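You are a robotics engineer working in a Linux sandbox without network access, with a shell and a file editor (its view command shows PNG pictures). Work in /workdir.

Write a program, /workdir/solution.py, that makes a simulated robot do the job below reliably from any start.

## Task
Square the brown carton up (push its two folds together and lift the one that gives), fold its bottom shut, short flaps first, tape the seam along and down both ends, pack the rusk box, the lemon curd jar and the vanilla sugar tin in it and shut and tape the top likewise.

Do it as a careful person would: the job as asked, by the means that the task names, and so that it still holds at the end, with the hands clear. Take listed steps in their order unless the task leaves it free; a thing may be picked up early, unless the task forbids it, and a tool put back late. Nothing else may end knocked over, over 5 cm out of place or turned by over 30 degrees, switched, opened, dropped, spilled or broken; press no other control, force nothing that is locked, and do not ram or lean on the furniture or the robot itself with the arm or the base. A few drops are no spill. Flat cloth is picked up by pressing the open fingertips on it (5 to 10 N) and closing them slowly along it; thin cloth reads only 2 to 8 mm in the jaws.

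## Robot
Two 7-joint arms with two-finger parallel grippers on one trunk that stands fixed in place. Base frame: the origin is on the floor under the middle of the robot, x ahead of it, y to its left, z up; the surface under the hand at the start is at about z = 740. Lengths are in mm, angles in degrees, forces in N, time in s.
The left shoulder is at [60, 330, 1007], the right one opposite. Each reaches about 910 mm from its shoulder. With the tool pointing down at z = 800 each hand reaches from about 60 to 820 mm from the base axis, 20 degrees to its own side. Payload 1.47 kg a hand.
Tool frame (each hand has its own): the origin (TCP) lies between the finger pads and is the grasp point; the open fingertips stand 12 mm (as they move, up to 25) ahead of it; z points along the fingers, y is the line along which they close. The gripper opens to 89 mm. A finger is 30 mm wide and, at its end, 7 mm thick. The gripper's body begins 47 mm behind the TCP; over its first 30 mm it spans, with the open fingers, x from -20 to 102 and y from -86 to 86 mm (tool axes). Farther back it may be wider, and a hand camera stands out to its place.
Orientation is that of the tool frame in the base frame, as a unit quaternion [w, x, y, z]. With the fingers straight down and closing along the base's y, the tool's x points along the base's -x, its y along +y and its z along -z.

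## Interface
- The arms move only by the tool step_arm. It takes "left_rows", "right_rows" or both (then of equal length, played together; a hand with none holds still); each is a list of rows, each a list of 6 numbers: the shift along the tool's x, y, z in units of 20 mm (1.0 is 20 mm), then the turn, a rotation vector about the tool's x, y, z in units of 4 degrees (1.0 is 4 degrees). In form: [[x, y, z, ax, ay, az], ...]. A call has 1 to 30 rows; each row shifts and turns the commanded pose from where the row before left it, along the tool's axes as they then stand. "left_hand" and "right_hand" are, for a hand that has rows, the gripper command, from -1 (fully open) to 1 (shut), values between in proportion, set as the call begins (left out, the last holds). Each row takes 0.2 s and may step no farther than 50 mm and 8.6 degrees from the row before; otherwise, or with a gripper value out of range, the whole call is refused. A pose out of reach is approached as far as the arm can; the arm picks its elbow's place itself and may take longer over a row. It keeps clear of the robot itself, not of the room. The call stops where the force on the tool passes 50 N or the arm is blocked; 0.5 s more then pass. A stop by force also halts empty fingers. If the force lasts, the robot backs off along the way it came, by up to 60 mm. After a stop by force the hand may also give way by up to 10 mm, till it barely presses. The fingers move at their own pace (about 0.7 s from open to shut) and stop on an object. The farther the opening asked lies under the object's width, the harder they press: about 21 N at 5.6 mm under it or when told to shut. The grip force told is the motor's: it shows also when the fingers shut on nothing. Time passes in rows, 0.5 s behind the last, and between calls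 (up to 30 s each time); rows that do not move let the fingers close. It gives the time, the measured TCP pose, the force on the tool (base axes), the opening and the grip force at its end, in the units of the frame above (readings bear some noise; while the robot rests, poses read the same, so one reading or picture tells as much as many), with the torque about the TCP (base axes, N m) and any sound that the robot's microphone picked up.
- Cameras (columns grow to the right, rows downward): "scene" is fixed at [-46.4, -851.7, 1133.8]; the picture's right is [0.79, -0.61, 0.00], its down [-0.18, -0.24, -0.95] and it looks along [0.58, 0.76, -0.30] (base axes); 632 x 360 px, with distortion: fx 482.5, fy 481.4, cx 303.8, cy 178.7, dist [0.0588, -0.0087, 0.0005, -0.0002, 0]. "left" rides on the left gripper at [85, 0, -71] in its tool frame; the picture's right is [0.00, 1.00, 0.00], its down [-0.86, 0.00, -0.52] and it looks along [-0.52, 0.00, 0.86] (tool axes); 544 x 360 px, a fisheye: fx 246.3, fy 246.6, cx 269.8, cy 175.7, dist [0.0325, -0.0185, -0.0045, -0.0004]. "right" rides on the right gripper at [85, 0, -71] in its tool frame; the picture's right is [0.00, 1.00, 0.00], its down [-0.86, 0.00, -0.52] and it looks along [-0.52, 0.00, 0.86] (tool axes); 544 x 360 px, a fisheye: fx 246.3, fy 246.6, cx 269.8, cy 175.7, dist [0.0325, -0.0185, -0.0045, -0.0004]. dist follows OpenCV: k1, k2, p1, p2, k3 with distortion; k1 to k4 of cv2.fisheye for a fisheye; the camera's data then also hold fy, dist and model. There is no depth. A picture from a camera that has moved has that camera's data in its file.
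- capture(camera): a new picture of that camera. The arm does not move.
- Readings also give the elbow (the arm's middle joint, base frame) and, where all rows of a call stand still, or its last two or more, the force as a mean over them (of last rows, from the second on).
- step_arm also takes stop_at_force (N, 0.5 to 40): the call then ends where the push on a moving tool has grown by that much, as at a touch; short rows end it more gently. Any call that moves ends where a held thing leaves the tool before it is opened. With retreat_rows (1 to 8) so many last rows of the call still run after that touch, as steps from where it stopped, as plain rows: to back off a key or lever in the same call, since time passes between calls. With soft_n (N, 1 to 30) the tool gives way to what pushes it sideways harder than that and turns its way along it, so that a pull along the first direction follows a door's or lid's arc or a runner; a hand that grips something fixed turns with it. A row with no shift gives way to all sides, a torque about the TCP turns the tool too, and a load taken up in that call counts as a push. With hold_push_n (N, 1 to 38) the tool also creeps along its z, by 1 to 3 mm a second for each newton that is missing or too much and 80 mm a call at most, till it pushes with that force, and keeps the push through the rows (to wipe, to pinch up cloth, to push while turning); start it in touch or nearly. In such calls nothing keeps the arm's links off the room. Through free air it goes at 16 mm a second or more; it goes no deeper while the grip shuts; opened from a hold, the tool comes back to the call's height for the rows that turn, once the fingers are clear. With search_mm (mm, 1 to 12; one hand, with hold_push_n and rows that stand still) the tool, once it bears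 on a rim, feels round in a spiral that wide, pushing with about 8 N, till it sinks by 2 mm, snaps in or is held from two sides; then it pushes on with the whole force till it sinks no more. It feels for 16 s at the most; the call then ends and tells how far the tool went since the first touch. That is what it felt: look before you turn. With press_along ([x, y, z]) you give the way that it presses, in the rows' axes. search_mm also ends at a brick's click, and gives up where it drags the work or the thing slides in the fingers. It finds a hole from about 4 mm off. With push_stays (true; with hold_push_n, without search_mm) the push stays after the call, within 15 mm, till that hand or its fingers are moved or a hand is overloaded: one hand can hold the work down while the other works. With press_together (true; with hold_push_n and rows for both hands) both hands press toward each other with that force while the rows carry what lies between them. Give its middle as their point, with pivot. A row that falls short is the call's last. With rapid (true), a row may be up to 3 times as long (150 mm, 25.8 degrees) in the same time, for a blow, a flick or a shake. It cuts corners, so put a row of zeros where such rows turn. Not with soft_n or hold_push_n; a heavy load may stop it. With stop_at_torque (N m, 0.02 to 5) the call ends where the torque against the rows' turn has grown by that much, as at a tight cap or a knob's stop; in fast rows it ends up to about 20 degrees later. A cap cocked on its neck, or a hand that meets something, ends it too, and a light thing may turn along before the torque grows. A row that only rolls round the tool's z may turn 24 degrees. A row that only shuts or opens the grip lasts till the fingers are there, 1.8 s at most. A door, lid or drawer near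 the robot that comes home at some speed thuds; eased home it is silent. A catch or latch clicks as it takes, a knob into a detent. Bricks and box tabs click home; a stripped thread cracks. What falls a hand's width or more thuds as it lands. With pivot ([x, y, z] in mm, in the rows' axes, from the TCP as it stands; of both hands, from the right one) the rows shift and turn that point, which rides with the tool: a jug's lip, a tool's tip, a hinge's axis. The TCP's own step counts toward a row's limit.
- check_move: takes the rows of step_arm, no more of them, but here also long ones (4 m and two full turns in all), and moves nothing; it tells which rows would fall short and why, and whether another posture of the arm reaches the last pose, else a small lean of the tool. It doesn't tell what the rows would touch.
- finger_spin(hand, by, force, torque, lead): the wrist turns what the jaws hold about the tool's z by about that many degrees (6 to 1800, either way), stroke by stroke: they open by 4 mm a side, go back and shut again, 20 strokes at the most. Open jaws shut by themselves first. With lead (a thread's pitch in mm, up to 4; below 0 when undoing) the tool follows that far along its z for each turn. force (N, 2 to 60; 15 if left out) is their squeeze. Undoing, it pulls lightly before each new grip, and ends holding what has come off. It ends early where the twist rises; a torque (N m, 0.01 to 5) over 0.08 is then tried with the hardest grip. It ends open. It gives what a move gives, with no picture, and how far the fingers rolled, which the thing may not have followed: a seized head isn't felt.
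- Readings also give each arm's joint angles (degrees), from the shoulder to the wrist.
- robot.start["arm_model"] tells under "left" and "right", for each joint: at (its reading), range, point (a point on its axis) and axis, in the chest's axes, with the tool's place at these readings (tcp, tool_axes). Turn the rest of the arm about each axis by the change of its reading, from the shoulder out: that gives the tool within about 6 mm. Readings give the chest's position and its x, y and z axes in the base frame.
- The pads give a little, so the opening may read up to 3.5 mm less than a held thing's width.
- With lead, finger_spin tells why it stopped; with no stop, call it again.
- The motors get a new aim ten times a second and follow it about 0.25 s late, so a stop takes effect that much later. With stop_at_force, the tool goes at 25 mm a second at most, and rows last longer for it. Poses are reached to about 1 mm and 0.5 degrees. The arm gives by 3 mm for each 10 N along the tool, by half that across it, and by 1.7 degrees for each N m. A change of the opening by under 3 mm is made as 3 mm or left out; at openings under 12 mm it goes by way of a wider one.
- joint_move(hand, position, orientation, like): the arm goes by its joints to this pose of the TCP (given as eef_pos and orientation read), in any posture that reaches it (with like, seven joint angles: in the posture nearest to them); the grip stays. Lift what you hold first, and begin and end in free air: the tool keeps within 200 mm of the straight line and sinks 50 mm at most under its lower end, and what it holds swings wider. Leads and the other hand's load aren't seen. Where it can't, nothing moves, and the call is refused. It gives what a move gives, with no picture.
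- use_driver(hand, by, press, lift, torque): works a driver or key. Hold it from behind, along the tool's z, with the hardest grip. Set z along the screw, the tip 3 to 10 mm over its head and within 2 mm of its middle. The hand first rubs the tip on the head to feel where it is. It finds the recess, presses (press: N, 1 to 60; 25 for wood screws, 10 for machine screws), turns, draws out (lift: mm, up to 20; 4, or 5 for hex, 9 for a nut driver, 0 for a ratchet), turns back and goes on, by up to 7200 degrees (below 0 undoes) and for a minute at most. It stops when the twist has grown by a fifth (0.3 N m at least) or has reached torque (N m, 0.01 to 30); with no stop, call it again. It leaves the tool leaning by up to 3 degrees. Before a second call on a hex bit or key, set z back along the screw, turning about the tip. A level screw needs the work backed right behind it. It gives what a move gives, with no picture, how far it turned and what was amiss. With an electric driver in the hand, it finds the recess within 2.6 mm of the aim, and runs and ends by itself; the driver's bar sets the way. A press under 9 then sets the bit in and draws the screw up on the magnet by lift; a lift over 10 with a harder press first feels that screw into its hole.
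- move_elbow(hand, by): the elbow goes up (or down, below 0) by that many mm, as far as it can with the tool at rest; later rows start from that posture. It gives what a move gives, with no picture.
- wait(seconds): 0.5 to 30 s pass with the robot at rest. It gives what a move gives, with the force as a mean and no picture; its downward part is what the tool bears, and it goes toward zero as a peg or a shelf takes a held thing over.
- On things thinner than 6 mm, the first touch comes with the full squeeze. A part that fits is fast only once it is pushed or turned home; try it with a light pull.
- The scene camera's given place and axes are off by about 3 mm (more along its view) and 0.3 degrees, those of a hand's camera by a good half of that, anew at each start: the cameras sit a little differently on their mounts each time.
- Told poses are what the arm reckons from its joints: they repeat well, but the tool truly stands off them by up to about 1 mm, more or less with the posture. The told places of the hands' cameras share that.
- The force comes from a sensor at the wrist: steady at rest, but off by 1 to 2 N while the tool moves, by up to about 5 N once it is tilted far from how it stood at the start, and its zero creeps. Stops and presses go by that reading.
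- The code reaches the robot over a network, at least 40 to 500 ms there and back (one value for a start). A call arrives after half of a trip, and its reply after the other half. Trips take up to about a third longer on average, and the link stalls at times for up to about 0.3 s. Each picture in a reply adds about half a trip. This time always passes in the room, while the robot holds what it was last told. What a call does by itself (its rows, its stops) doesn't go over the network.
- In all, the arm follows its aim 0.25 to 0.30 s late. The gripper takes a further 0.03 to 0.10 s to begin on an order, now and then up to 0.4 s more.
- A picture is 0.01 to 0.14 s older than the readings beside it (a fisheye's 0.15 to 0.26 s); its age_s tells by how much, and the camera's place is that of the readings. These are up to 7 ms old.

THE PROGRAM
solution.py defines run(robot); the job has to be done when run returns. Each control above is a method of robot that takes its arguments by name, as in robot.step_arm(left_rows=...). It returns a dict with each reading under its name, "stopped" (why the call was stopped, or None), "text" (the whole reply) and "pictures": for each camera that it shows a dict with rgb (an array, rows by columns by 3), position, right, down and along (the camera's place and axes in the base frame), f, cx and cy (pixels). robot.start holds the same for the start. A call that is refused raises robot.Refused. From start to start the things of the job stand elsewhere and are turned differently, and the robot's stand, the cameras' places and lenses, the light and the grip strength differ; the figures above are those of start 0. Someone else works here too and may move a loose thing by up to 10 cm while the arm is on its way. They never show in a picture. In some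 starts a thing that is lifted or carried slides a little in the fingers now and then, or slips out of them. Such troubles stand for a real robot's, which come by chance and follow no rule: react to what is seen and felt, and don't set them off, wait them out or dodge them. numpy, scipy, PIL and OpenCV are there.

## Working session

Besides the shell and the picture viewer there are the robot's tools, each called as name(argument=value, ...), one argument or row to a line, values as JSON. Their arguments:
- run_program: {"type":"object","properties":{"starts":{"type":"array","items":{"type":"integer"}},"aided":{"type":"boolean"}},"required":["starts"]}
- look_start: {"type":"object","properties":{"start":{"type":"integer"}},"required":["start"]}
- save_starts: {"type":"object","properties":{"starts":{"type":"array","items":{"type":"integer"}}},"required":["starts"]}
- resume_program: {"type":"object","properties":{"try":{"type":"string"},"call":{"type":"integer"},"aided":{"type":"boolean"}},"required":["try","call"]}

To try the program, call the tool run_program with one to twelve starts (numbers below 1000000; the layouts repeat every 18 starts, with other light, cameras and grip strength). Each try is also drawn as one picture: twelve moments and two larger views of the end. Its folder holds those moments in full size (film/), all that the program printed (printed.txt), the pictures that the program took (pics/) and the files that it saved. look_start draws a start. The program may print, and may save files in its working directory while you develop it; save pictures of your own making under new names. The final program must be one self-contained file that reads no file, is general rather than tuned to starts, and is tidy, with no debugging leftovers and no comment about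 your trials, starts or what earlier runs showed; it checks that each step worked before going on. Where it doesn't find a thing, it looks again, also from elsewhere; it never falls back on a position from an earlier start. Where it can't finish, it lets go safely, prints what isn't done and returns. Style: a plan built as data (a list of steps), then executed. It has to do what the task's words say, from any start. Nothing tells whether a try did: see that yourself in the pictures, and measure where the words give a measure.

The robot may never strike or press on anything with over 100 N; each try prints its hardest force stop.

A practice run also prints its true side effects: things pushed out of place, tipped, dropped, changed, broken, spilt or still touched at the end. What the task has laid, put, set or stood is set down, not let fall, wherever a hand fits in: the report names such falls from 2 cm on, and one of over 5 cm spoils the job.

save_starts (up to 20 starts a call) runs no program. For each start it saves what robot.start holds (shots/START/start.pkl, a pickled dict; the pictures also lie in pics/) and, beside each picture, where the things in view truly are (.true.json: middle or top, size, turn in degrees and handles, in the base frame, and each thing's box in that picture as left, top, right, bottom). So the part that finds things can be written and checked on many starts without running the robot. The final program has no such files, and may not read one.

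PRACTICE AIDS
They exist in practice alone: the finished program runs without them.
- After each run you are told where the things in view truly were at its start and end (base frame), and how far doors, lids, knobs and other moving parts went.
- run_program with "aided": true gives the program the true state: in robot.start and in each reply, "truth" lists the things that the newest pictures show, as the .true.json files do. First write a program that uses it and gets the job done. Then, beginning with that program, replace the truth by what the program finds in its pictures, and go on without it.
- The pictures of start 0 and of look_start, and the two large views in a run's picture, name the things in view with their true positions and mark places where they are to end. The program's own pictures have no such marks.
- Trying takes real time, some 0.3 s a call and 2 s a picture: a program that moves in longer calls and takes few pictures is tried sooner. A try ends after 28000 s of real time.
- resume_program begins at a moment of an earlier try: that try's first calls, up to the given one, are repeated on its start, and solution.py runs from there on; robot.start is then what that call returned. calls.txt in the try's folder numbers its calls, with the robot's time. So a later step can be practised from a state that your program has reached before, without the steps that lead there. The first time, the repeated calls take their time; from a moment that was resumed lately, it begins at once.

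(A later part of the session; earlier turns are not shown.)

run_program(
  starts=[46,47,48,49,50,51,52,53,54,55],
  aided=true,
)

```text
start 46: the program ran to its end; ended at 1068 s after 406 calls; force stops 0; side effects: none; picture: runs/069_start46/film.png
truly, at the start (base frame, mm): brown carton middle [459.0, -179.0, 742.0], turned -95.0 degrees; rusk box middle [599.0, 102.0, 770.0], turned -80.0 degrees; brown carton inside top [415.0, -175.0, 818.0], turned -95.0 degrees; lemon curd jar middle [508.0, 101.0, 772.0], turned -83.0 degrees; vanilla sugar tin middle [421.0, 70.0, 770.0], turned -83.0 degrees; brown carton left wall middle [462.0, -144.0, 748.0], turned to 2.0 degrees (shut 90.0, open 0.0); brown carton left bottom flap middle [378.0, -137.0, 748.0], turned to 0.0 degrees (shut 90.0, open 0.0); brown carton front bottom flap middle [371.0, -171.0, 742.0], turned to 0.0 degrees (shut 90.0, open 0.0); gift board middle [510.0, 91.0, 745.0], turned -83.0 degrees; brown carton back wall middle [446.0, -329.0, 751.0], turned to 178.0 degrees (shut 90.0, open 0.0); brown carton back bottom flap middle [357.0, -321.0, 751.0], turned to 0.0 degrees (shut 90.0, open 0.0); brown carton left top flap middle [547.0, -152.0, 748.0], turned to 0.0 degrees (shut 90.0, open 0.0); brown carton front top flap middle [548.0, -187.0, 742.0], turned to 0.0 degrees (shut 90.0, open 0.0); brown carton right wall middle [442.0, -364.0, 744.0], turned to 2.0 degrees (shut 90.0, open 0.0); brown carton back top flap middle [534.0, -337.0, 751.0], turned to 0.0 degrees (shut 90.0, open 0.0); brown carton right bottom flap middle [358.0, -356.0, 744.0], turned to -0.0 degrees (shut 90.0, open 0.0)
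truly, at the end (base frame, mm): brown carton middle [505.0, -180.0, 792.0], turned -96.0 degrees; red tape gun middle [415.0, -561.0, 769.0], turned 1.0 degrees; brown carton right top flap middle [423.0, -243.0, 839.0], turned to 89.9 degrees (shut 90.0, open 0.0); brown carton right wall middle [418.0, -281.0, 792.0], turned to 92.2 degrees (shut 90.0, open 0.0); brown carton front top flap middle [467.0, -176.0, 843.0], turned to 90.1 degrees (shut 90.0, open 0.0); brown carton back top flap middle [391.0, -163.0, 843.0], turned to 90.3 degrees (shut 90.0, open 0.0); brown carton back wall middle [353.0, -159.0, 792.0], turned to 87.8 degrees (shut 90.0, open 0.0); brown carton left top flap middle [435.0, -96.0, 839.0], turned to 89.9 degrees (shut 90.0, open 0.0)
truly, parts that move: brown carton left wall turns from 90 (shut) to 0 (open) degrees: 2 at the start, 2 to 135 on the way, 92.2 at the end; brown carton left bottom flap turns from 90 (shut) to 0 (open) degrees: 0 at the start, 0 to 142.4 on the way, 89.7 at the end; brown carton front bottom flap turns from 90 (shut) to 0 (open) degrees: 0 at the start, 0 to 90.6 on the way, 90 at the end; brown carton back wall turns from 90 (shut) to 0 (open) degrees: 178 at the start, 45 to 178 on the way, 87.8 at the end; brown carton back bottom flap turns from 90 (shut) to 0 (open) degrees: 0 at the start, 0 to 90.3 on the way, 90 at the end; brown carton left top flap turns from 90 (shut) to 0 (open) degrees: 0 at the start, 0 to 96.6 on the way, 89.9 at the end; brown carton front top flap turns from 90 (shut) to 0 (open) degrees: 0 at the start, -94.9 to 90.3 on the way, 90.1 at the end; brown carton right wall turns from 90 (shut) to 0 (open) degrees: 2 at the start, 2 to 135 on the way, 92.2 at the end
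== end; undone 0

start 47: the program ran to its end; ended at 1083 s after 416 calls; force stops 0; side effects: none; picture: runs/069_start47/film.png
truly, at the start (base frame, mm): brown carton middle [381.0, -183.0, 742.0], turned -78.0 degrees; rusk box middle [307.0, 106.0, 770.0], turned 75.0 degrees; brown carton inside top [338.0, -193.0, 818.0], turned -78.0 degrees; lemon curd jar middle [389.0, 68.0, 772.0], turned 72.0 degrees; vanilla sugar tin middle [481.0, 60.0, 770.0], turned 72.0 degrees; brown carton back top flap middle [500.0, -311.0, 751.0], turned to 0.0 degrees (shut 90.0, open 0.0); brown carton back wall middle [413.0, -330.0, 751.0], turned to 178.0 degrees (shut 90.0, open 0.0); brown carton front top flap middle [468.0, -165.0, 742.0], turned to 0.0 degrees (shut 90.0, open 0.0); brown carton left top flap middle [457.0, -131.0, 748.0], turned to 0.0 degrees (shut 90.0, open 0.0); brown carton left wall middle [374.0, -149.0, 748.0], turned to 2.0 degrees (shut 90.0, open 0.0); gift board middle [392.0, 78.0, 745.0], turned 72.0 degrees; brown carton back bottom flap middle [326.0, -349.0, 751.0], turned to 0.0 degrees (shut 90.0, open 0.0); brown carton front bottom flap middle [294.0, -202.0, 742.0], turned to 0.0 degrees (shut 90.0, open 0.0); brown carton left bottom flap middle [291.0, -167.0, 748.0], turned to 0.0 degrees (shut 90.0, open 0.0); carton leaflet middle [730.0, 53.0, 873.0], turned -99.0 degrees; red tape gun middle [421.0, -554.0, 769.0], turned 19.0 degrees
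truly, at the end (base frame, mm): brown carton middle [494.0, -181.0, 792.0], turned -96.0 degrees; red tape gun middle [417.0, -553.0, 769.0], turned 20.0 degrees; brown carton right top flap middle [412.0, -243.0, 839.0], turned to 90.0 degrees (shut 90.0, open 0.0); brown carton right wall middle [406.0, -281.0, 792.0], turned to 92.2 degrees (shut 90.0, open 0.0); brown carton front top flap middle [456.0, -177.0, 843.0], turned to 90.1 degrees (shut 90.0, open 0.0); brown carton back top flap middle [380.0, -163.0, 843.0], turned to 90.3 degrees (shut 90.0, open 0.0); brown carton back wall middle [342.0, -159.0, 792.0], turned to 87.8 degrees (shut 90.0, open 0.0); brown carton left top flap middle [424.0, -96.0, 839.0], turned to 90.0 degrees (shut 90.0, open 0.0)
truly, parts that move: brown carton back top flap turns from 90 (shut) to 0 (open) degrees: 0 at the start, -96.4 to 90.5 on the way, 90.3 at the end; brown carton back wall turns from 90 (shut) to 0 (open) degrees: 178 at the start, 45 to 178 on the way, 87.8 at the end; brown carton front top flap turns from 90 (shut) to 0 (open) degrees: 0 at the start, -94.2 to 90.3 on the way, 90.1 at the end; brown carton left top flap turns from 90 (shut) to 0 (open) degrees: 0 at the start, 0 to 96.1 on the way, 90 at the end; brown carton left wall turns from 90 (shut) to 0 (open) degrees: 2 at the start, 2 to 135 on the way, 92.2 at the end; brown carton back bottom flap turns from 90 (shut) to 0 (open) degrees: 0 at the start, 0 to 90.3 on the way, 90 at the end; brown carton front bottom flap turns from 90 (shut) to 0 (open) degrees: 0 at the start, 0 to 90.6 on the way, 90 at the end; brown carton left bottom flap turns from 90 (shut) to 0 (open) degrees: 0 at the start, 0 to 127.8 on the way, 89.7 at the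 end
== end; undone 0

start 48: the program ran to its end; ended at 1071 s after 413 calls; force stops 0; side effects: none; picture: runs/069_start48/film.png
truly, at the start (base frame, mm): brown carton middle [423.0, -40.0, 742.0], turned -98.0 degrees; rusk box middle [451.0, 213.0, 770.0], turned -117.0 degrees; brown carton inside top [379.0, -34.0, 818.0], turned -98.0 degrees; lemon curd jar middle [378.0, 266.0, 772.0], turned -120.0 degrees; vanilla sugar tin middle [289.0, 293.0, 770.0], turned -120.0 degrees; brown carton left top flap middle [512.0, -17.0, 748.0], turned to 0.0 degrees (shut 90.0, open 0.0); brown carton front top flap middle [511.0, -52.0, 742.0], turned to 0.0 degrees (shut 90.0, open 0.0); brown carton left wall middle [428.0, -6.0, 748.0], turned to 2.0 degrees (shut 90.0, open 0.0); gift board middle [373.0, 257.0, 745.0], turned -120.0 degrees; brown carton back top flap middle [490.0, -201.0, 751.0], turned to 0.0 degrees (shut 90.0, open 0.0); brown carton left bottom flap middle [343.0, 6.0, 748.0], turned to 0.0 degrees (shut 90.0, open 0.0); brown carton back wall middle [402.0, -189.0, 751.0], turned to 178.0 degrees (shut 90.0, open 0.0); brown carton front bottom flap middle [335.0, -28.0, 742.0], turned to 0.0 degrees (shut 90.0, open 0.0); brown carton back bottom flap middle [314.0, -177.0, 751.0], turned to 0.0 degrees (shut 90.0, open 0.0); carton leaflet middle [782.0, 150.0, 873.0], turned -109.0 degrees; red tape gun middle [416.0, -403.0, 769.0], turned -1.0 degrees
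truly, at the end (base frame, mm): brown carton middle [503.0, -180.0, 792.0], turned -95.0 degrees; red tape gun middle [432.0, -403.0, 769.0], turned 0.0 degrees; brown carton right top flap middle [422.0, -244.0, 839.0], turned to 89.9 degrees (shut 90.0, open 0.0); brown carton right wall middle [417.0, -282.0, 792.0], turned to 92.2 degrees (shut 90.0, open 0.0); checked napkin middle [525.0, -694.0, 758.0], its own corners [[562.0, -661.0, 741.0], [621.0, -752.0, 741.0], [537.0, -791.0, 741.0], [395.0, -585.0, 741.0]], 28% lying open; gift board middle [373.0, 257.0, 745.0], turned -120.0 degrees; brown carton front top flap middle [465.0, -177.0, 843.0], turned to 90.1 degrees (shut 90.0, open 0.0); brown carton back top flap middle [389.0, -164.0, 843.0], turned to 90.3 degrees (shut 90.0, open 0.0); brown carton back wall middle [351.0, -160.0, 792.0], turned to 87.8 degrees (shut 90.0, open 0.0); brown carton left top flap middle [432.0, -97.0, 839.0], turned to 89.9 degrees (shut 90.0, open 0.0)
truly, parts that move: brown carton left top flap turns from 90 (shut) to 0 (open) degrees: 0 at the start, 0 to 96.2 on the way, 89.9 at the end; brown carton front top flap turns from 90 (shut) to 0 (open) degrees: 0 at the start, -95.4 to 90.3 on the way, 90.1 at the end; brown carton left wall turns from 90 (shut) to 0 (open) degrees: 2 at the start, 2 to 135 on the way, 92.2 at the end; brown carton back top flap turns from 90 (shut) to 0 (open) degrees: 0 at the start, -96 to 90.5 on the way, 90.3 at the end; brown carton left bottom flap turns from 90 (shut) to 0 (open) degrees: 0 at the start, 0 to 129.9 on the way, 89.7 at the end; brown carton back wall turns from 90 (shut) to 0 (open) degrees: 178 at the start, 45 to 178 on the way, 87.8 at the end; brown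 carton front bottom flap turns from 90 (shut) to 0 (open) degrees: 0 at the start, 0 to 90.7 on the way, 90 at the end; brown carton back bottom flap turns from 90 (shut) to 0 (open) degrees: 0 at the start, 0 to 90.3 on the way, 90 at the end
== end; undone 0

start 49: the program ran to its end; ended at 1058 s after 449 calls; force stops 0; side effects: none; picture: runs/069_start49/film.png
truly, at the start (base frame, mm): brown carton middle [385.0, -80.0, 742.0], turned -86.0 degrees; rusk box middle [323.0, 290.0, 770.0], turned 15.0 degrees; brown carton inside top [340.0, -83.0, 818.0], turned -86.0 degrees; lemon curd jar middle [332.0, 200.0, 772.0], turned 12.0 degrees; vanilla sugar tin middle [371.0, 116.0, 770.0], turned 12.0 degrees; brown carton front top flap middle [474.0, -75.0, 742.0], turned to 0.0 degrees (shut 90.0, open 0.0); brown carton left top flap middle [467.0, -40.0, 748.0], turned to 0.0 degrees (shut 90.0, open 0.0); brown carton left wall middle [383.0, -45.0, 748.0], turned to 2.0 degrees (shut 90.0, open 0.0); brown carton back top flap middle [483.0, -224.0, 751.0], turned to 0.0 degrees (shut 90.0, open 0.0); brown carton back wall middle [395.0, -230.0, 751.0], turned to 178.0 degrees (shut 90.0, open 0.0); brown carton left bottom flap middle [298.0, -51.0, 748.0], turned to 0.0 degrees (shut 90.0, open 0.0); brown carton right wall middle [397.0, -265.0, 744.0], turned to 2.0 degrees (shut 90.0, open 0.0); brown carton front bottom flap middle [296.0, -86.0, 742.0], turned to 0.0 degrees (shut 90.0, open 0.0); gift board middle [342.0, 202.0, 745.0], turned 12.0 degrees; brown carton back bottom flap middle [306.0, -236.0, 751.0], turned to 0.0 degrees (shut 90.0, open 0.0); brown carton right bottom flap middle [312.0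, -271.0, 744.0], turned to -0.0 degrees (shut 90.0, open 0.0)
truly, at the end (base frame, mm): brown carton middle [499.0, -179.0, 792.0], turned -95.0 degrees; red tape gun middle [396.0, -405.0, 769.0], turned -1.0 degrees; brown carton right top flap middle [418.0, -242.0, 839.0], turned to 89.9 degrees (shut 90.0, open 0.0); brown carton right wall middle [413.0, -280.0, 792.0], turned to 92.2 degrees (shut 90.0, open 0.0); checked napkin middle [525.0, -694.0, 758.0], its own corners [[562.0, -661.0, 741.0], [621.0, -752.0, 741.0], [537.0, -791.0, 741.0], [395.0, -585.0, 741.0]], 28% lying open; brown carton front top flap middle [461.0, -175.0, 843.0], turned to 90.1 degrees (shut 90.0, open 0.0); brown carton back top flap middle [385.0, -162.0, 843.0], turned to 90.3 degrees (shut 90.0, open 0.0); gift board middle [342.0, 202.0, 745.0], turned 12.0 degrees; brown carton back wall middle [347.0, -158.0, 792.0], turned to 87.8 degrees (shut 90.0, open 0.0); brown carton left top flap middle [429.0, -95.0, 839.0], turned to 89.9 degrees (shut 90.0, open 0.0)
truly, parts that move: brown carton front top flap turns from 90 (shut) to 0 (open) degrees: 0 at the start, -94.9 to 90.3 on the way, 90.1 at the end; brown carton left top flap turns from 90 (shut) to 0 (open) degrees: 0 at the start, 0 to 95.5 on the way, 89.9 at the end; brown carton left wall turns from 90 (shut) to 0 (open) degrees: 2 at the start, 2 to 135 on the way, 92.2 at the end; brown carton back top flap turns from 90 (shut) to 0 (open) degrees: 0 at the start, -95.2 to 90.4 on the way, 90.3 at the end; brown carton back wall turns from 90 (shut) to 0 (open) degrees: 178 at the start, 45 to 178 on the way, 87.8 at the end; brown carton left bottom flap turns from 90 (shut) to 0 (open) degrees: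 0 at the start, 0 to 130.9 on the way, 89.7 at the end; brown carton right wall turns from 90 (shut) to 0 (open) degrees: 2 at the start, 2 to 135 on the way, 92.2 at the end; brown carton front bottom flap turns from 90 (shut) to 0 (open) degrees: 0 at the start, 0 to 90.6 on the way, 90 at the end
== end; undone 0
Could not pack the lemon curd jar: the fingers missed the lemon curd jar.

start 50: the program ran to its end; ended at 1055 s after 409 calls; force stops 0; side effects: none; picture: runs/069_start50/film.png
truly, at the start (base frame, mm): brown carton middle [452.0, -45.0, 742.0], turned -66.0 degrees; rusk box middle [409.0, 216.0, 770.0], turned 129.0 degrees; brown carton inside top [411.0, -63.0, 818.0], turned -66.0 degrees; lemon curd jar middle [488.0, 261.0, 772.0], turned 126.0 degrees; vanilla sugar tin middle [549.0, 330.0, 770.0], turned 126.0 degrees; gift board middle [482.0, 269.0, 745.0], turned 126.0 degrees; brown carton back wall middle [513.0, -183.0, 751.0], turned to 178.0 degrees (shut 90.0, open 0.0); brown carton back top flap middle [594.0, -147.0, 751.0], turned to 0.0 degrees (shut 90.0, open 0.0); brown carton front top flap middle [534.0, -10.0, 742.0], turned to 0.0 degrees (shut 90.0, open 0.0); brown carton left wall middle [438.0, -13.0, 748.0], turned to 2.0 degrees (shut 90.0, open 0.0); brown carton left top flap middle [516.0, 21.0, 748.0], turned to 0.0 degrees (shut 90.0, open 0.0); brown carton back bottom flap middle [431.0, -218.0, 751.0], turned to 0.0 degrees (shut 90.0, open 0.0); brown carton front bottom flap middle [371.0, -81.0, 742.0], turned to 0.0 degrees (shut 90.0, open 0.0); brown carton left bottom flap middle [360.0, -47.0, 748.0], turned to 0.0 degrees (shut 90.0, open 0.0); red tape gun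 middle [481.0, -418.0, 769.0], turned 1.0 degrees; carton leaflet middle [802.0, 181.0, 873.0], turned -85.0 degrees
truly, at the end (base frame, mm): brown carton middle [511.0, -178.0, 792.0], turned -96.0 degrees; red tape gun middle [480.0, -415.0, 769.0], turned 1.0 degrees; brown carton right top flap middle [429.0, -241.0, 839.0], turned to 90.0 degrees (shut 90.0, open 0.0); brown carton right wall middle [424.0, -279.0, 792.0], turned to 92.2 degrees (shut 90.0, open 0.0); gift board middle [482.0, 269.0, 745.0], turned 126.0 degrees; checked napkin middle [575.0, -694.0, 758.0], its own corners [[612.0, -661.0, 741.0], [671.0, -752.0, 741.0], [587.0, -791.0, 741.0], [445.0, -585.0, 741.0]], 28% lying open; brown carton front top flap middle [473.0, -174.0, 843.0], turned to 90.1 degrees (shut 90.0, open 0.0); brown carton back top flap middle [397.0, -160.0, 843.0], turned to 90.3 degrees (shut 90.0, open 0.0); brown carton back wall middle [359.0, -157.0, 792.0], turned to 87.8 degrees (shut 90.0, open 0.0)
truly, parts that move: brown carton back wall turns from 90 (shut) to 0 (open) degrees: 178 at the start, 45 to 178 on the way, 87.8 at the end; brown carton back top flap turns from 90 (shut) to 0 (open) degrees: 0 at the start, -94.6 to 90.5 on the way, 90.3 at the end; brown carton front top flap turns from 90 (shut) to 0 (open) degrees: 0 at the start, -95.2 to 90.3 on the way, 90.1 at the end; brown carton left wall turns from 90 (shut) to 0 (open) degrees: 2 at the start, 2 to 135 on the way, 92.2 at the end; brown carton left top flap turns from 90 (shut) to 0 (open) degrees: 0 at the start, 0 to 96.5 on the way, 90 at the end; brown carton back bottom flap turns from 90 (shut) to 0 (open) degrees: 0 at the start, 0 to 90.3 on the way, 90 at the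 end; brown carton front bottom flap turns from 90 (shut) to 0 (open) degrees: 0 at the start, 0 to 90.6 on the way, 90 at the end; brown carton left bottom flap turns from 90 (shut) to 0 (open) degrees: 0 at the start, 0 to 131.7 on the way, 89.7 at the end
== end; undone 0

start 51: the program ran to its end; ended at 1313 s after 545 calls; force stops 0; side effects: none; picture: runs/069_start51/film.png
truly, at the start (base frame, mm): brown carton middle [413.0, -229.0, 742.0], turned -99.0 degrees; rusk box middle [390.0, 33.0, 770.0], turned 135.0 degrees; brown carton inside top [369.0, -222.0, 818.0], turned -99.0 degrees; lemon curd jar middle [464.0, 86.0, 772.0], turned 132.0 degrees; vanilla sugar tin middle [517.0, 161.0, 770.0], turned 132.0 degrees; gift board middle [457.0, 93.0, 745.0], turned 132.0 degrees; brown carton left wall middle [419.0, -194.0, 748.0], turned to 2.0 degrees (shut 90.0, open 0.0); brown carton left top flap middle [503.0, -208.0, 748.0], turned to 0.0 degrees (shut 90.0, open 0.0); brown carton front top flap middle [501.0, -243.0, 742.0], turned to 0.0 degrees (shut 90.0, open 0.0); brown carton back wall middle [389.0, -377.0, 751.0], turned to 178.0 degrees (shut 90.0, open 0.0); brown carton left bottom flap middle [335.0, -180.0, 748.0], turned to 0.0 degrees (shut 90.0, open 0.0); brown carton front bottom flap middle [326.0, -215.0, 742.0], turned to 0.0 degrees (shut 90.0, open 0.0); brown carton back top flap middle [477.0, -391.0, 751.0], turned to 0.0 degrees (shut 90.0, open 0.0); brown carton back bottom flap middle [302.0, -362.0, 751.0], turned to 0.0 degrees (shut 90.0, open 0.0); brown carton right wall middle [384.0, -412.0, 744.0], turned to 2.0 degrees (shut 90.0, open 0.0); brown carton right top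 flap middle [468.0, -425.0, 744.0], turned to -0.0 degrees (shut 90.0, open 0.0)
truly, at the end (base frame, mm): brown carton middle [492.0, -220.0, 792.0], turned -94.0 degrees; red tape gun middle [372.0, -608.0, 769.0], turned 9.0 degrees; brown carton right top flap middle [411.0, -285.0, 839.0], turned to 89.9 degrees (shut 90.0, open 0.0); brown carton right wall middle [407.0, -323.0, 792.0], turned to 92.1 degrees (shut 90.0, open 0.0); brown carton front top flap middle [454.0, -217.0, 843.0], turned to 90.2 degrees (shut 90.0, open 0.0); brown carton back top flap middle [377.0, -206.0, 843.0], turned to 90.2 degrees (shut 90.0, open 0.0); brown carton back wall middle [339.0, -203.0, 792.0], turned to 87.9 degrees (shut 90.0, open 0.0); brown carton left top flap middle [419.0, -138.0, 839.0], turned to 89.9 degrees (shut 90.0, open 0.0)
truly, parts that move: brown carton left wall turns from 90 (shut) to 0 (open) degrees: 2 at the start, 2 to 135 on the way, 92.1 at the end; brown carton left top flap turns from 90 (shut) to 0 (open) degrees: 0 at the start, 0 to 96.2 on the way, 89.9 at the end; brown carton front top flap turns from 90 (shut) to 0 (open) degrees: 0 at the start, -94.5 to 90.3 on the way, 90.2 at the end; brown carton back wall turns from 90 (shut) to 0 (open) degrees: 178 at the start, 45 to 178 on the way, 87.9 at the end; brown carton left bottom flap turns from 90 (shut) to 0 (open) degrees: 0 at the start, 0 to 138.5 on the way, 89.7 at the end; brown carton front bottom flap turns from 90 (shut) to 0 (open) degrees: 0 at the start, 0 to 90.6 on the way, 90 at the end; brown carton back top flap turns from 90 (shut) to 0 (open) degrees: 0 at the start, -96.8 to 90.5 on the way, 90.2 at the end; brown carton back bottom flap turns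 from 90 (shut) to 0 (open) degrees: 0 at the start, 0 to 90.3 on the way, 90 at the end
== end; undone 0
Could not pack the vanilla sugar tin: the right hand lost what it held.
Could not tape the top seam and both ends: the right hand lost what it held.
Could not tape the top seam and both ends: the tape gun has slid in the fingers.

start 52: the program ran to its end; ended at 993 s after 408 calls; force stops 0; side effects: none; picture: runs/069_start52/film.png
truly, at the start (base frame, mm): brown carton middle [458.0, -285.0, 742.0], turned -92.0 degrees; rusk box middle [511.0, -62.0, 770.0], turned -149.0 degrees; brown carton inside top [413.0, -284.0, 818.0], turned -92.0 degrees; lemon curd jar middle [478.0, 22.0, 772.0], turned -152.0 degrees; vanilla sugar tin middle [418.0, 93.0, 770.0], turned -152.0 degrees; brown carton back wall middle [452.0, -435.0, 751.0], turned to 178.0 degrees (shut 90.0, open 0.0); brown carton back bottom flap middle [364.0, -432.0, 751.0], turned to 0.0 degrees (shut 90.0, open 0.0); brown carton back top flap middle [541.0, -438.0, 751.0], turned to 0.0 degrees (shut 90.0, open 0.0); red tape gun middle [464.0, -637.0, 769.0], turned 12.0 degrees; gift board middle [469.0, 18.0, 745.0], turned -152.0 degrees; brown carton front bottom flap middle [369.0, -282.0, 742.0], turned to 0.0 degrees (shut 90.0, open 0.0); brown carton front top flap middle [547.0, -288.0, 742.0], turned to 0.0 degrees (shut 90.0, open 0.0); brown carton left wall middle [459.0, -250.0, 748.0], turned to 2.0 degrees (shut 90.0, open 0.0); brown carton left bottom flap middle [374.0, -247.0, 748.0], turned to 0.0 degrees (shut 90.0, open 0.0); brown carton left top flap middle [544.0, -253.0, 748.0], turned to 0.0 degrees (shut 90.0, open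 0.0); carton leaflet middle [827.0, -52.0, 873.0], turned -82.0 degrees
truly, at the end (base frame, mm): brown carton middle [507.0, -305.0, 792.0], turned -100.0 degrees; brown carton right top flap middle [421.0, -361.0, 839.0], turned to 89.9 degrees (shut 90.0, open 0.0); brown carton right wall middle [412.0, -399.0, 792.0], turned to 92.2 degrees (shut 90.0, open 0.0); brown carton front top flap middle [470.0, -298.0, 843.0], turned to 90.1 degrees (shut 90.0, open 0.0); brown carton back top flap middle [395.0, -279.0, 843.0], turned to 90.3 degrees (shut 90.0, open 0.0); red tape gun middle [461.0, -633.0, 769.0], turned 13.0 degrees; brown carton back wall middle [357.0, -272.0, 792.0], turned to 87.8 degrees (shut 90.0, open 0.0); brown carton left top flap middle [443.0, -216.0, 839.0], turned to 89.9 degrees (shut 90.0, open 0.0); brown carton left wall middle [452.0, -178.0, 792.0], turned to 92.2 degrees (shut 90.0, open 0.0)
truly, parts that move: brown carton back wall turns from 90 (shut) to 0 (open) degrees: 178 at the start, 45 to 178 on the way, 87.8 at the end; brown carton back bottom flap turns from 90 (shut) to 0 (open) degrees: 0 at the start, 0 to 90.3 on the way, 90 at the end; brown carton back top flap turns from 90 (shut) to 0 (open) degrees: 0 at the start, -94.2 to 90.4 on the way, 90.3 at the end; brown carton front bottom flap turns from 90 (shut) to 0 (open) degrees: 0 at the start, 0 to 90.5 on the way, 90 at the end; brown carton front top flap turns from 90 (shut) to 0 (open) degrees: 0 at the start, -95.5 to 90.3 on the way, 90.1 at the end; brown carton left wall turns from 90 (shut) to 0 (open) degrees: 2 at the start, 2 to 135 on the way, 92.2 at the end; brown carton left bottom flap turns from 90 (shut) to 0 (open) degrees: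 0 at the start, 0 to 130.1 on the way, 89.7 at the end; brown carton left top flap turns from 90 (shut) to 0 (open) degrees: 0 at the start, 0 to 95.9 on the way, 89.9 at the end
== end; undone 0

start 53: the program ran to its end; ended at 1014 s after 416 calls; force stops 0; side effects: none; picture: runs/069_start53/film.png
truly, at the start (base frame, mm): brown carton middle [361.0, -94.0, 742.0], turned -92.0 degrees; rusk box middle [431.0, 275.0, 770.0], turned 30.0 degrees; brown carton inside top [316.0, -92.0, 818.0], turned -92.0 degrees; lemon curd jar middle [464.0, 190.0, 772.0], turned 27.0 degrees; vanilla sugar tin middle [523.0, 119.0, 770.0], turned 27.0 degrees; brown carton back top flap middle [443.0, -248.0, 751.0], turned to 0.0 degrees (shut 90.0, open 0.0); gift board middle [473.0, 195.0, 745.0], turned 27.0 degrees; brown carton front top flap middle [449.0, -98.0, 742.0], turned to 0.0 degrees (shut 90.0, open 0.0); brown carton back wall middle [354.0, -244.0, 751.0], turned to 178.0 degrees (shut 90.0, open 0.0); brown carton left top flap middle [447.0, -63.0, 748.0], turned to 0.0 degrees (shut 90.0, open 0.0); brown carton left wall middle [362.0, -59.0, 748.0], turned to 2.0 degrees (shut 90.0, open 0.0); brown carton back bottom flap middle [265.0, -240.0, 751.0], turned to 0.0 degrees (shut 90.0, open 0.0); brown carton front bottom flap middle [272.0, -90.0, 742.0], turned to 0.0 degrees (shut 90.0, open 0.0); brown carton left bottom flap middle [277.0, -55.0, 748.0], turned to 0.0 degrees (shut 90.0, open 0.0); red tape gun middle [424.0, -493.0, 769.0], turned -11.0 degrees; carton leaflet middle [776.0, 60.0, 873.0], turned -99.0 degrees
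truly, at the end (base frame, mm): brown carton middle [497.0, -179.0, 792.0], turned -95.0 degrees; red tape gun middle [424.0, -491.0, 769.0], turned -10.0 degrees; brown carton right top flap middle [415.0, -242.0, 839.0], turned to 90.0 degrees (shut 90.0, open 0.0); brown carton right wall middle [410.0, -280.0, 792.0], turned to 92.2 degrees (shut 90.0, open 0.0); brown carton front top flap middle [459.0, -175.0, 843.0], turned to 90.1 degrees (shut 90.0, open 0.0); checked napkin middle [525.0, -744.0, 758.0], its own corners [[562.0, -711.0, 741.0], [621.0, -802.0, 741.0], [537.0, -841.0, 741.0], [395.0, -635.0, 741.0]], 28% lying open; brown carton back top flap middle [383.0, -162.0, 843.0], turned to 90.3 degrees (shut 90.0, open 0.0); brown carton back wall middle [345.0, -158.0, 792.0], turned to 87.8 degrees (shut 90.0, open 0.0); gift board middle [473.0, 195.0, 745.0], turned 27.0 degrees; brown carton left top flap middle [426.0, -95.0, 839.0], turned to 90.0 degrees (shut 90.0, open 0.0)
truly, parts that move: brown carton back top flap turns from 90 (shut) to 0 (open) degrees: 0 at the start, -95.2 to 90.5 on the way, 90.3 at the end; brown carton front top flap turns from 90 (shut) to 0 (open) degrees: 0 at the start, -94.3 to 90.3 on the way, 90.1 at the end; brown carton back wall turns from 90 (shut) to 0 (open) degrees: 178 at the start, 45 to 178 on the way, 87.8 at the end; brown carton left top flap turns from 90 (shut) to 0 (open) degrees: 0 at the start, 0 to 96.2 on the way, 90 at the end; brown carton left wall turns from 90 (shut) to 0 (open) degrees: 2 at the start, 2 to 135 on the way, 92.2 at the end; brown carton back bottom flap turns from 90 (shut) to 0 (open) degrees: 0 at the start, 0 to 90.3 on the way, 90 at the end; brown carton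 front bottom flap turns from 90 (shut) to 0 (open) degrees: 0 at the start, 0 to 90.8 on the way, 90 at the end; brown carton left bottom flap turns from 90 (shut) to 0 (open) degrees: 0 at the start, 0 to 127.6 on the way, 89.7 at the end
== end; undone 0

start 54: the program ran to its end; ended at 1188 s after 505 calls; force stops 0; side effects: none; picture: runs/069_start54/film.png
truly, at the start (base frame, mm): brown carton middle [399.0, -190.0, 742.0], turned -68.0 degrees; rusk box middle [342.0, 223.0, 770.0], turned 23.0 degrees; brown carton inside top [357.0, -207.0, 818.0], turned -68.0 degrees; lemon curd jar middle [363.0, 135.0, 772.0], turned 20.0 degrees; vanilla sugar tin middle [412.0, 57.0, 770.0], turned 20.0 degrees; gift board middle [372.0, 138.0, 745.0], turned 20.0 degrees; brown carton back wall middle [455.0, -328.0, 751.0], turned to 178.0 degrees (shut 90.0, open 0.0); brown carton left wall middle [385.0, -157.0, 748.0], turned to 2.0 degrees (shut 90.0, open 0.0); brown carton back bottom flap middle [373.0, -362.0, 751.0], turned to 0.0 degrees (shut 90.0, open 0.0); brown carton front bottom flap middle [316.0, -223.0, 742.0], turned to 0.0 degrees (shut 90.0, open 0.0); brown carton left bottom flap middle [307.0, -189.0, 748.0], turned to 0.0 degrees (shut 90.0, open 0.0); brown carton back top flap middle [538.0, -295.0, 751.0], turned to 0.0 degrees (shut 90.0, open 0.0); brown carton left top flap middle [464.0, -125.0, 748.0], turned to 0.0 degrees (shut 90.0, open 0.0); brown carton front top flap middle [481.0, -156.0, 742.0], turned to 0.0 degrees (shut 90.0, open 0.0); carton leaflet middle [698.0, 23.0, 873.0], turned -90.0 degrees; red tape gun middle [421.0, -525.0, 769.0], turned 2.0 degrees
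truly, at the end (base frame, mm): brown carton middle [500.0, -192.0, 792.0], turned -97.0 degrees; red tape gun middle [420.0, -523.0, 769.0], turned 2.0 degrees; brown carton right top flap middle [415.0, -255.0, 839.0], turned to 90.0 degrees (shut 90.0, open 0.0); brown carton right wall middle [410.0, -293.0, 792.0], turned to 90.3 degrees (shut 90.0, open 0.0); brown carton front top flap middle [462.0, -187.0, 843.0], turned to 90.1 degrees (shut 90.0, open 0.0); brown carton back top flap middle [386.0, -177.0, 843.0], turned to 90.3 degrees (shut 90.0, open 0.0); brown carton back wall middle [348.0, -172.0, 792.0], turned to 89.7 degrees (shut 90.0, open 0.0); checked napkin middle [525.0, -794.0, 758.0], its own corners [[562.0, -761.0, 741.0], [621.0, -852.0, 741.0], [537.0, -891.0, 741.0], [395.0, -685.0, 741.0]], 28% lying open; brown carton left top flap middle [432.0, -109.0, 839.0], turned to 90.0 degrees (shut 90.0, open 0.0)
truly, parts that move: brown carton back wall turns from 90 (shut) to 0 (open) degrees: 178 at the start, 45 to 178 on the way, 89.7 at the end; brown carton left wall turns from 90 (shut) to 0 (open) degrees: 2 at the start, 2 to 135 on the way, 90.3 at the end; brown carton back bottom flap turns from 90 (shut) to 0 (open) degrees: 0 at the start, -0.3 to 90.3 on the way, 90 at the end; brown carton front bottom flap turns from 90 (shut) to 0 (open) degrees: 0 at the start, 0 to 90.7 on the way, 90 at the end; brown carton left bottom flap turns from 90 (shut) to 0 (open) degrees: 0 at the start, 0 to 136.1 on the way, 89.7 at the end; brown carton back top flap turns from 90 (shut) to 0 (open) degrees: 0 at the start, -95.5 to 90.6 on the way, 90.3 at the end; brown carton left top flap turns from 90 (shut) to 0 (open) degrees: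 0 at the start, 0 to 95.9 on the way, 90 at the end; brown carton front top flap turns from 90 (shut) to 0 (open) degrees: 0 at the start, -94.3 to 90.3 on the way, 90.1 at the end
== end; undone 0
Could not pack the vanilla sugar tin: the fingers missed the vanilla sugar tin.
Could not tape the top seam and both ends: the right hand lost what it held.

start 55: the program ran to its end; ended at 1203 s after 466 calls; force stops 0; side effects: none; picture: runs/069_start55/film.png
truly, at the start (base frame, mm): brown carton middle [369.0, -206.0, 742.0], turned -98.0 degrees; rusk box middle [524.0, 103.0, 770.0], turned -108.0 degrees; brown carton inside top [325.0, -200.0, 818.0], turned -98.0 degrees; lemon curd jar middle [444.0, 144.0, 772.0], turned -111.0 degrees; vanilla sugar tin middle [352.0, 157.0, 770.0], turned -111.0 degrees; brown carton back top flap middle [436.0, -367.0, 751.0], turned to 0.0 degrees (shut 90.0, open 0.0); brown carton back wall middle [348.0, -355.0, 751.0], turned to 178.0 degrees (shut 90.0, open 0.0); brown carton front top flap middle [457.0, -219.0, 742.0], turned to 0.0 degrees (shut 90.0, open 0.0); gift board middle [440.0, 135.0, 745.0], turned -111.0 degrees; brown carton left top flap middle [458.0, -183.0, 748.0], turned to 0.0 degrees (shut 90.0, open 0.0); brown carton left wall middle [374.0, -171.0, 748.0], turned to 2.0 degrees (shut 90.0, open 0.0); brown carton back bottom flap middle [260.0, -342.0, 751.0], turned to 0.0 degrees (shut 90.0, open 0.0); brown carton right bottom flap middle [259.0, -378.0, 744.0], turned to -0.0 degrees (shut 90.0, open 0.0); red tape gun middle [443.0, -549.0, 769.0], turned 18.0 degrees; brown carton front bottom flap middle [281.0, -194.0, 742.0], turned to 0.0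 degrees (shut 90.0, open 0.0); brown carton left bottom flap middle [290.0, -160.0, 748.0], turned to 0.0 degrees (shut 90.0, open 0.0)
truly, at the end (base frame, mm): brown carton middle [497.0, -179.0, 792.0], turned -95.0 degrees; red tape gun middle [438.0, -548.0, 769.0], turned 18.0 degrees; brown carton right top flap middle [416.0, -242.0, 839.0], turned to 89.9 degrees (shut 90.0, open 0.0); brown carton right wall middle [410.0, -280.0, 792.0], turned to 92.2 degrees (shut 90.0, open 0.0); brown carton front top flap middle [459.0, -175.0, 843.0], turned to 90.2 degrees (shut 90.0, open 0.0); brown carton back top flap middle [383.0, -162.0, 843.0], turned to 90.3 degrees (shut 90.0, open 0.0); brown carton back wall middle [345.0, -158.0, 792.0], turned to 87.8 degrees (shut 90.0, open 0.0)
truly, parts that move: brown carton back top flap turns from 90 (shut) to 0 (open) degrees: 0 at the start, -95.3 to 90.5 on the way, 90.3 at the end; brown carton back wall turns from 90 (shut) to 0 (open) degrees: 178 at the start, 45 to 178 on the way, 87.8 at the end; brown carton front top flap turns from 90 (shut) to 0 (open) degrees: 0 at the start, -94.6 to 90.3 on the way, 90.2 at the end; brown carton left top flap turns from 90 (shut) to 0 (open) degrees: 0 at the start, 0 to 95.8 on the way, 89.9 at the end; brown carton left wall turns from 90 (shut) to 0 (open) degrees: 2 at the start, 2 to 135 on the way, 92.2 at the end; brown carton back bottom flap turns from 90 (shut) to 0 (open) degrees: 0 at the start, 0 to 90.3 on the way, 90 at the end; brown carton right bottom flap turns from 90 (shut) to 0 (open) degrees: -0 at the start, -0 to 132.9 on the way, 89.7 at the end; brown carton front bottom flap turns from 90 (shut) to 0 (open) degrees: 0 at the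 start, 0 to 90.7 on the way, 90 at the end
== end; undone 0
Could not pack the vanilla sugar tin: the fingers do not get round the vanilla sugar tin.
```

```bash
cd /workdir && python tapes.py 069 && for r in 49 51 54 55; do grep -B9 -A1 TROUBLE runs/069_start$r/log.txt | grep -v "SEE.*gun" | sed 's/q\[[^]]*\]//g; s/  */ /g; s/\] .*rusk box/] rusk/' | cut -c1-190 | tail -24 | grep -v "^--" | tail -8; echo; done
```

```text
 #261 t622 step12 r:[336 198 881] F[-0.8 1.1 -0.1] w72 
 SEE#263 lemon curd jar 0.85 [336 198 750] 0 err [ 3.4 -2.2 0. ] | 0.0s
 #264 t624 step3 r:[340 198 828] F[-0.6 1.1 0.3] w72 
 #265 t626 step7 r:[340 198 793] F[-0.8 1.1 0. ] w72 
 #266 t627 step1 r:[340 198 793] F[-0.8 1.1 0. ] w43 
 #267 t628 step1 r:[340 198 793] F[-0.8 1. -0.1] w66 
TROUBLE the fingers missed the lemon curd jar | [1358, 290] llow a turn about the tool's z of: [120.0, -270.0] chest position: [-0.2, 0.0, 1006.9] chest axes: [[1.0, 0.0, 0.0], [0.0, 1.0, 0.
 TRUE [497.0, -178.0, 792.0] rusk:[424.0, -169.0, 764.0]-6.0,0 lemon curd jar:[301.0, 286.0, 772.0]10.0,0 vanilla sugar tin:[371.0, 116.0, 770.0]12.0,0

 #437 t1059 step1 r:[ 645 -652 768] F[1.4 0.2 3.5] w22 
 #440 t1062 step4 r:[ 644 -652 796] F[ 1. 0. -3.4] w22 
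 #441 t1068 step24 r:[ 473 -458 1066] F[ 0.7 -0.1 -3.3] w22 
 ! hands 70 at row 16/19 gun-left 22 at 12
 #444 t1073 step19 r:[ 436 -67 1072] F[ 0.9 -0.2 -3.3] w22 
 #445 t1076 step9 l:[ 405 -236 872] F[-2.7 4.3 14.8] w0 r:[426 -68 991] F[ 0.9 0.1 -3.4] w22 
TROUBLE the tape gun has slid in the fingers | [1249, 49] right_elbow: [214.1, -272.1, 1255.0] chest position: [-0.2, 0.2, 1006.8] chest axes: [[1.0, 0.0, 0.0002], [0.0, 1.0, -0.0002], [-0.0
 TRUE [489.0, -218.0, 792.0] -95.0 90 btf=90 bw=88 fBf=90 ftf=87 lBf=90 ltf=90 lw=92 rtf=90 rw=92 lemon curd jar:[395.0, -276.0, 770.0]64.0,0 vanilla sugar tin:[405.0, -136.0, 767.0]133.0,0 

 #390 t920 step7 r:[ 648 -576 881] F[0.1 0.2 0.5] w44 
 #391 t924 step10 r:[ 648 -575 784] F[0. 0. 0.4] w44 
 #392 t927 step12 r:[ 648 -575 768] F[0.5 0. 2.2] w44 stopped in row 12 (right hand): the force on the tool changed by as much as was asked; the
 #393 t929 step1 r:[ 648 -575 768] F[ 0.5 -1.8 2.8] w22 
 #396 t931 step4 r:[ 647 -575 797] F[ 0. 0. -4.] w22 
 #397 t936 step24 r:[ 520 -465 960] F[ 0.2 -0.2 0. ] w0 stopped in row 17 (right hand): the held thing left the tool; the commanded pose is now th
TROUBLE the right hand lost what it held | [1240, 932, 281, 59, 235] .0001], [0.0, 1.0, 0.0], [-0.0001, 0.0, 1.0]] stopped in row 17 (right hand): the held thing left the tool; the commanded
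 TRUE [499.0, -191.0, 792.0] rusk:[427.0, -181.0, 763.0]-7.0,0 lemon curd jar:[402.0, -253.0, 770.0]60.0,0 vanilla sugar tin:[420.0, -104.0, 767.0]13.0,0 red tape gun:[525.0, -488.0, 769.0]1

 #300 t772 move0 l:[ 399 499 1028] F[0.2 0.9 0.5] w58 
 #301 t777 step19 r:[353 152 990] F[0. 1. 0.6] w76 
 #302 t783 step12 r:[351 152 879] F[-0.1 1.2 1.1] w76 
 SEE#304 vanilla sugar tin 0.91 [354 156 750] 0 err [0.4 1.8 0. ] | 0.0s
 #305 t786 step3 r:[356 153 828] F[-0.2 1. 1.2] w76 
 #306 t788 step7 r:[356 153 811] F[-0.9 0.7 2.3] w76 stopped in row 6 (right hand): the force on the tool changed by as much as was asked; the 
TROUBLE the fingers do not get round the vanilla sugar tin | [1357, 49] row 6 (right hand): the force on the tool changed by as much as was asked; the commanded pose now lies on the row's li
 TRUE [494.0, -179.0, 792.0] rusk:[421.0, -165.0, 764.0]174.0,0 lemon curd jar:[396.0, -238.0, 770.0]-13.0,0 vanilla sugar tin:[408.0, 148.0, 770.0]-109.0,0
```

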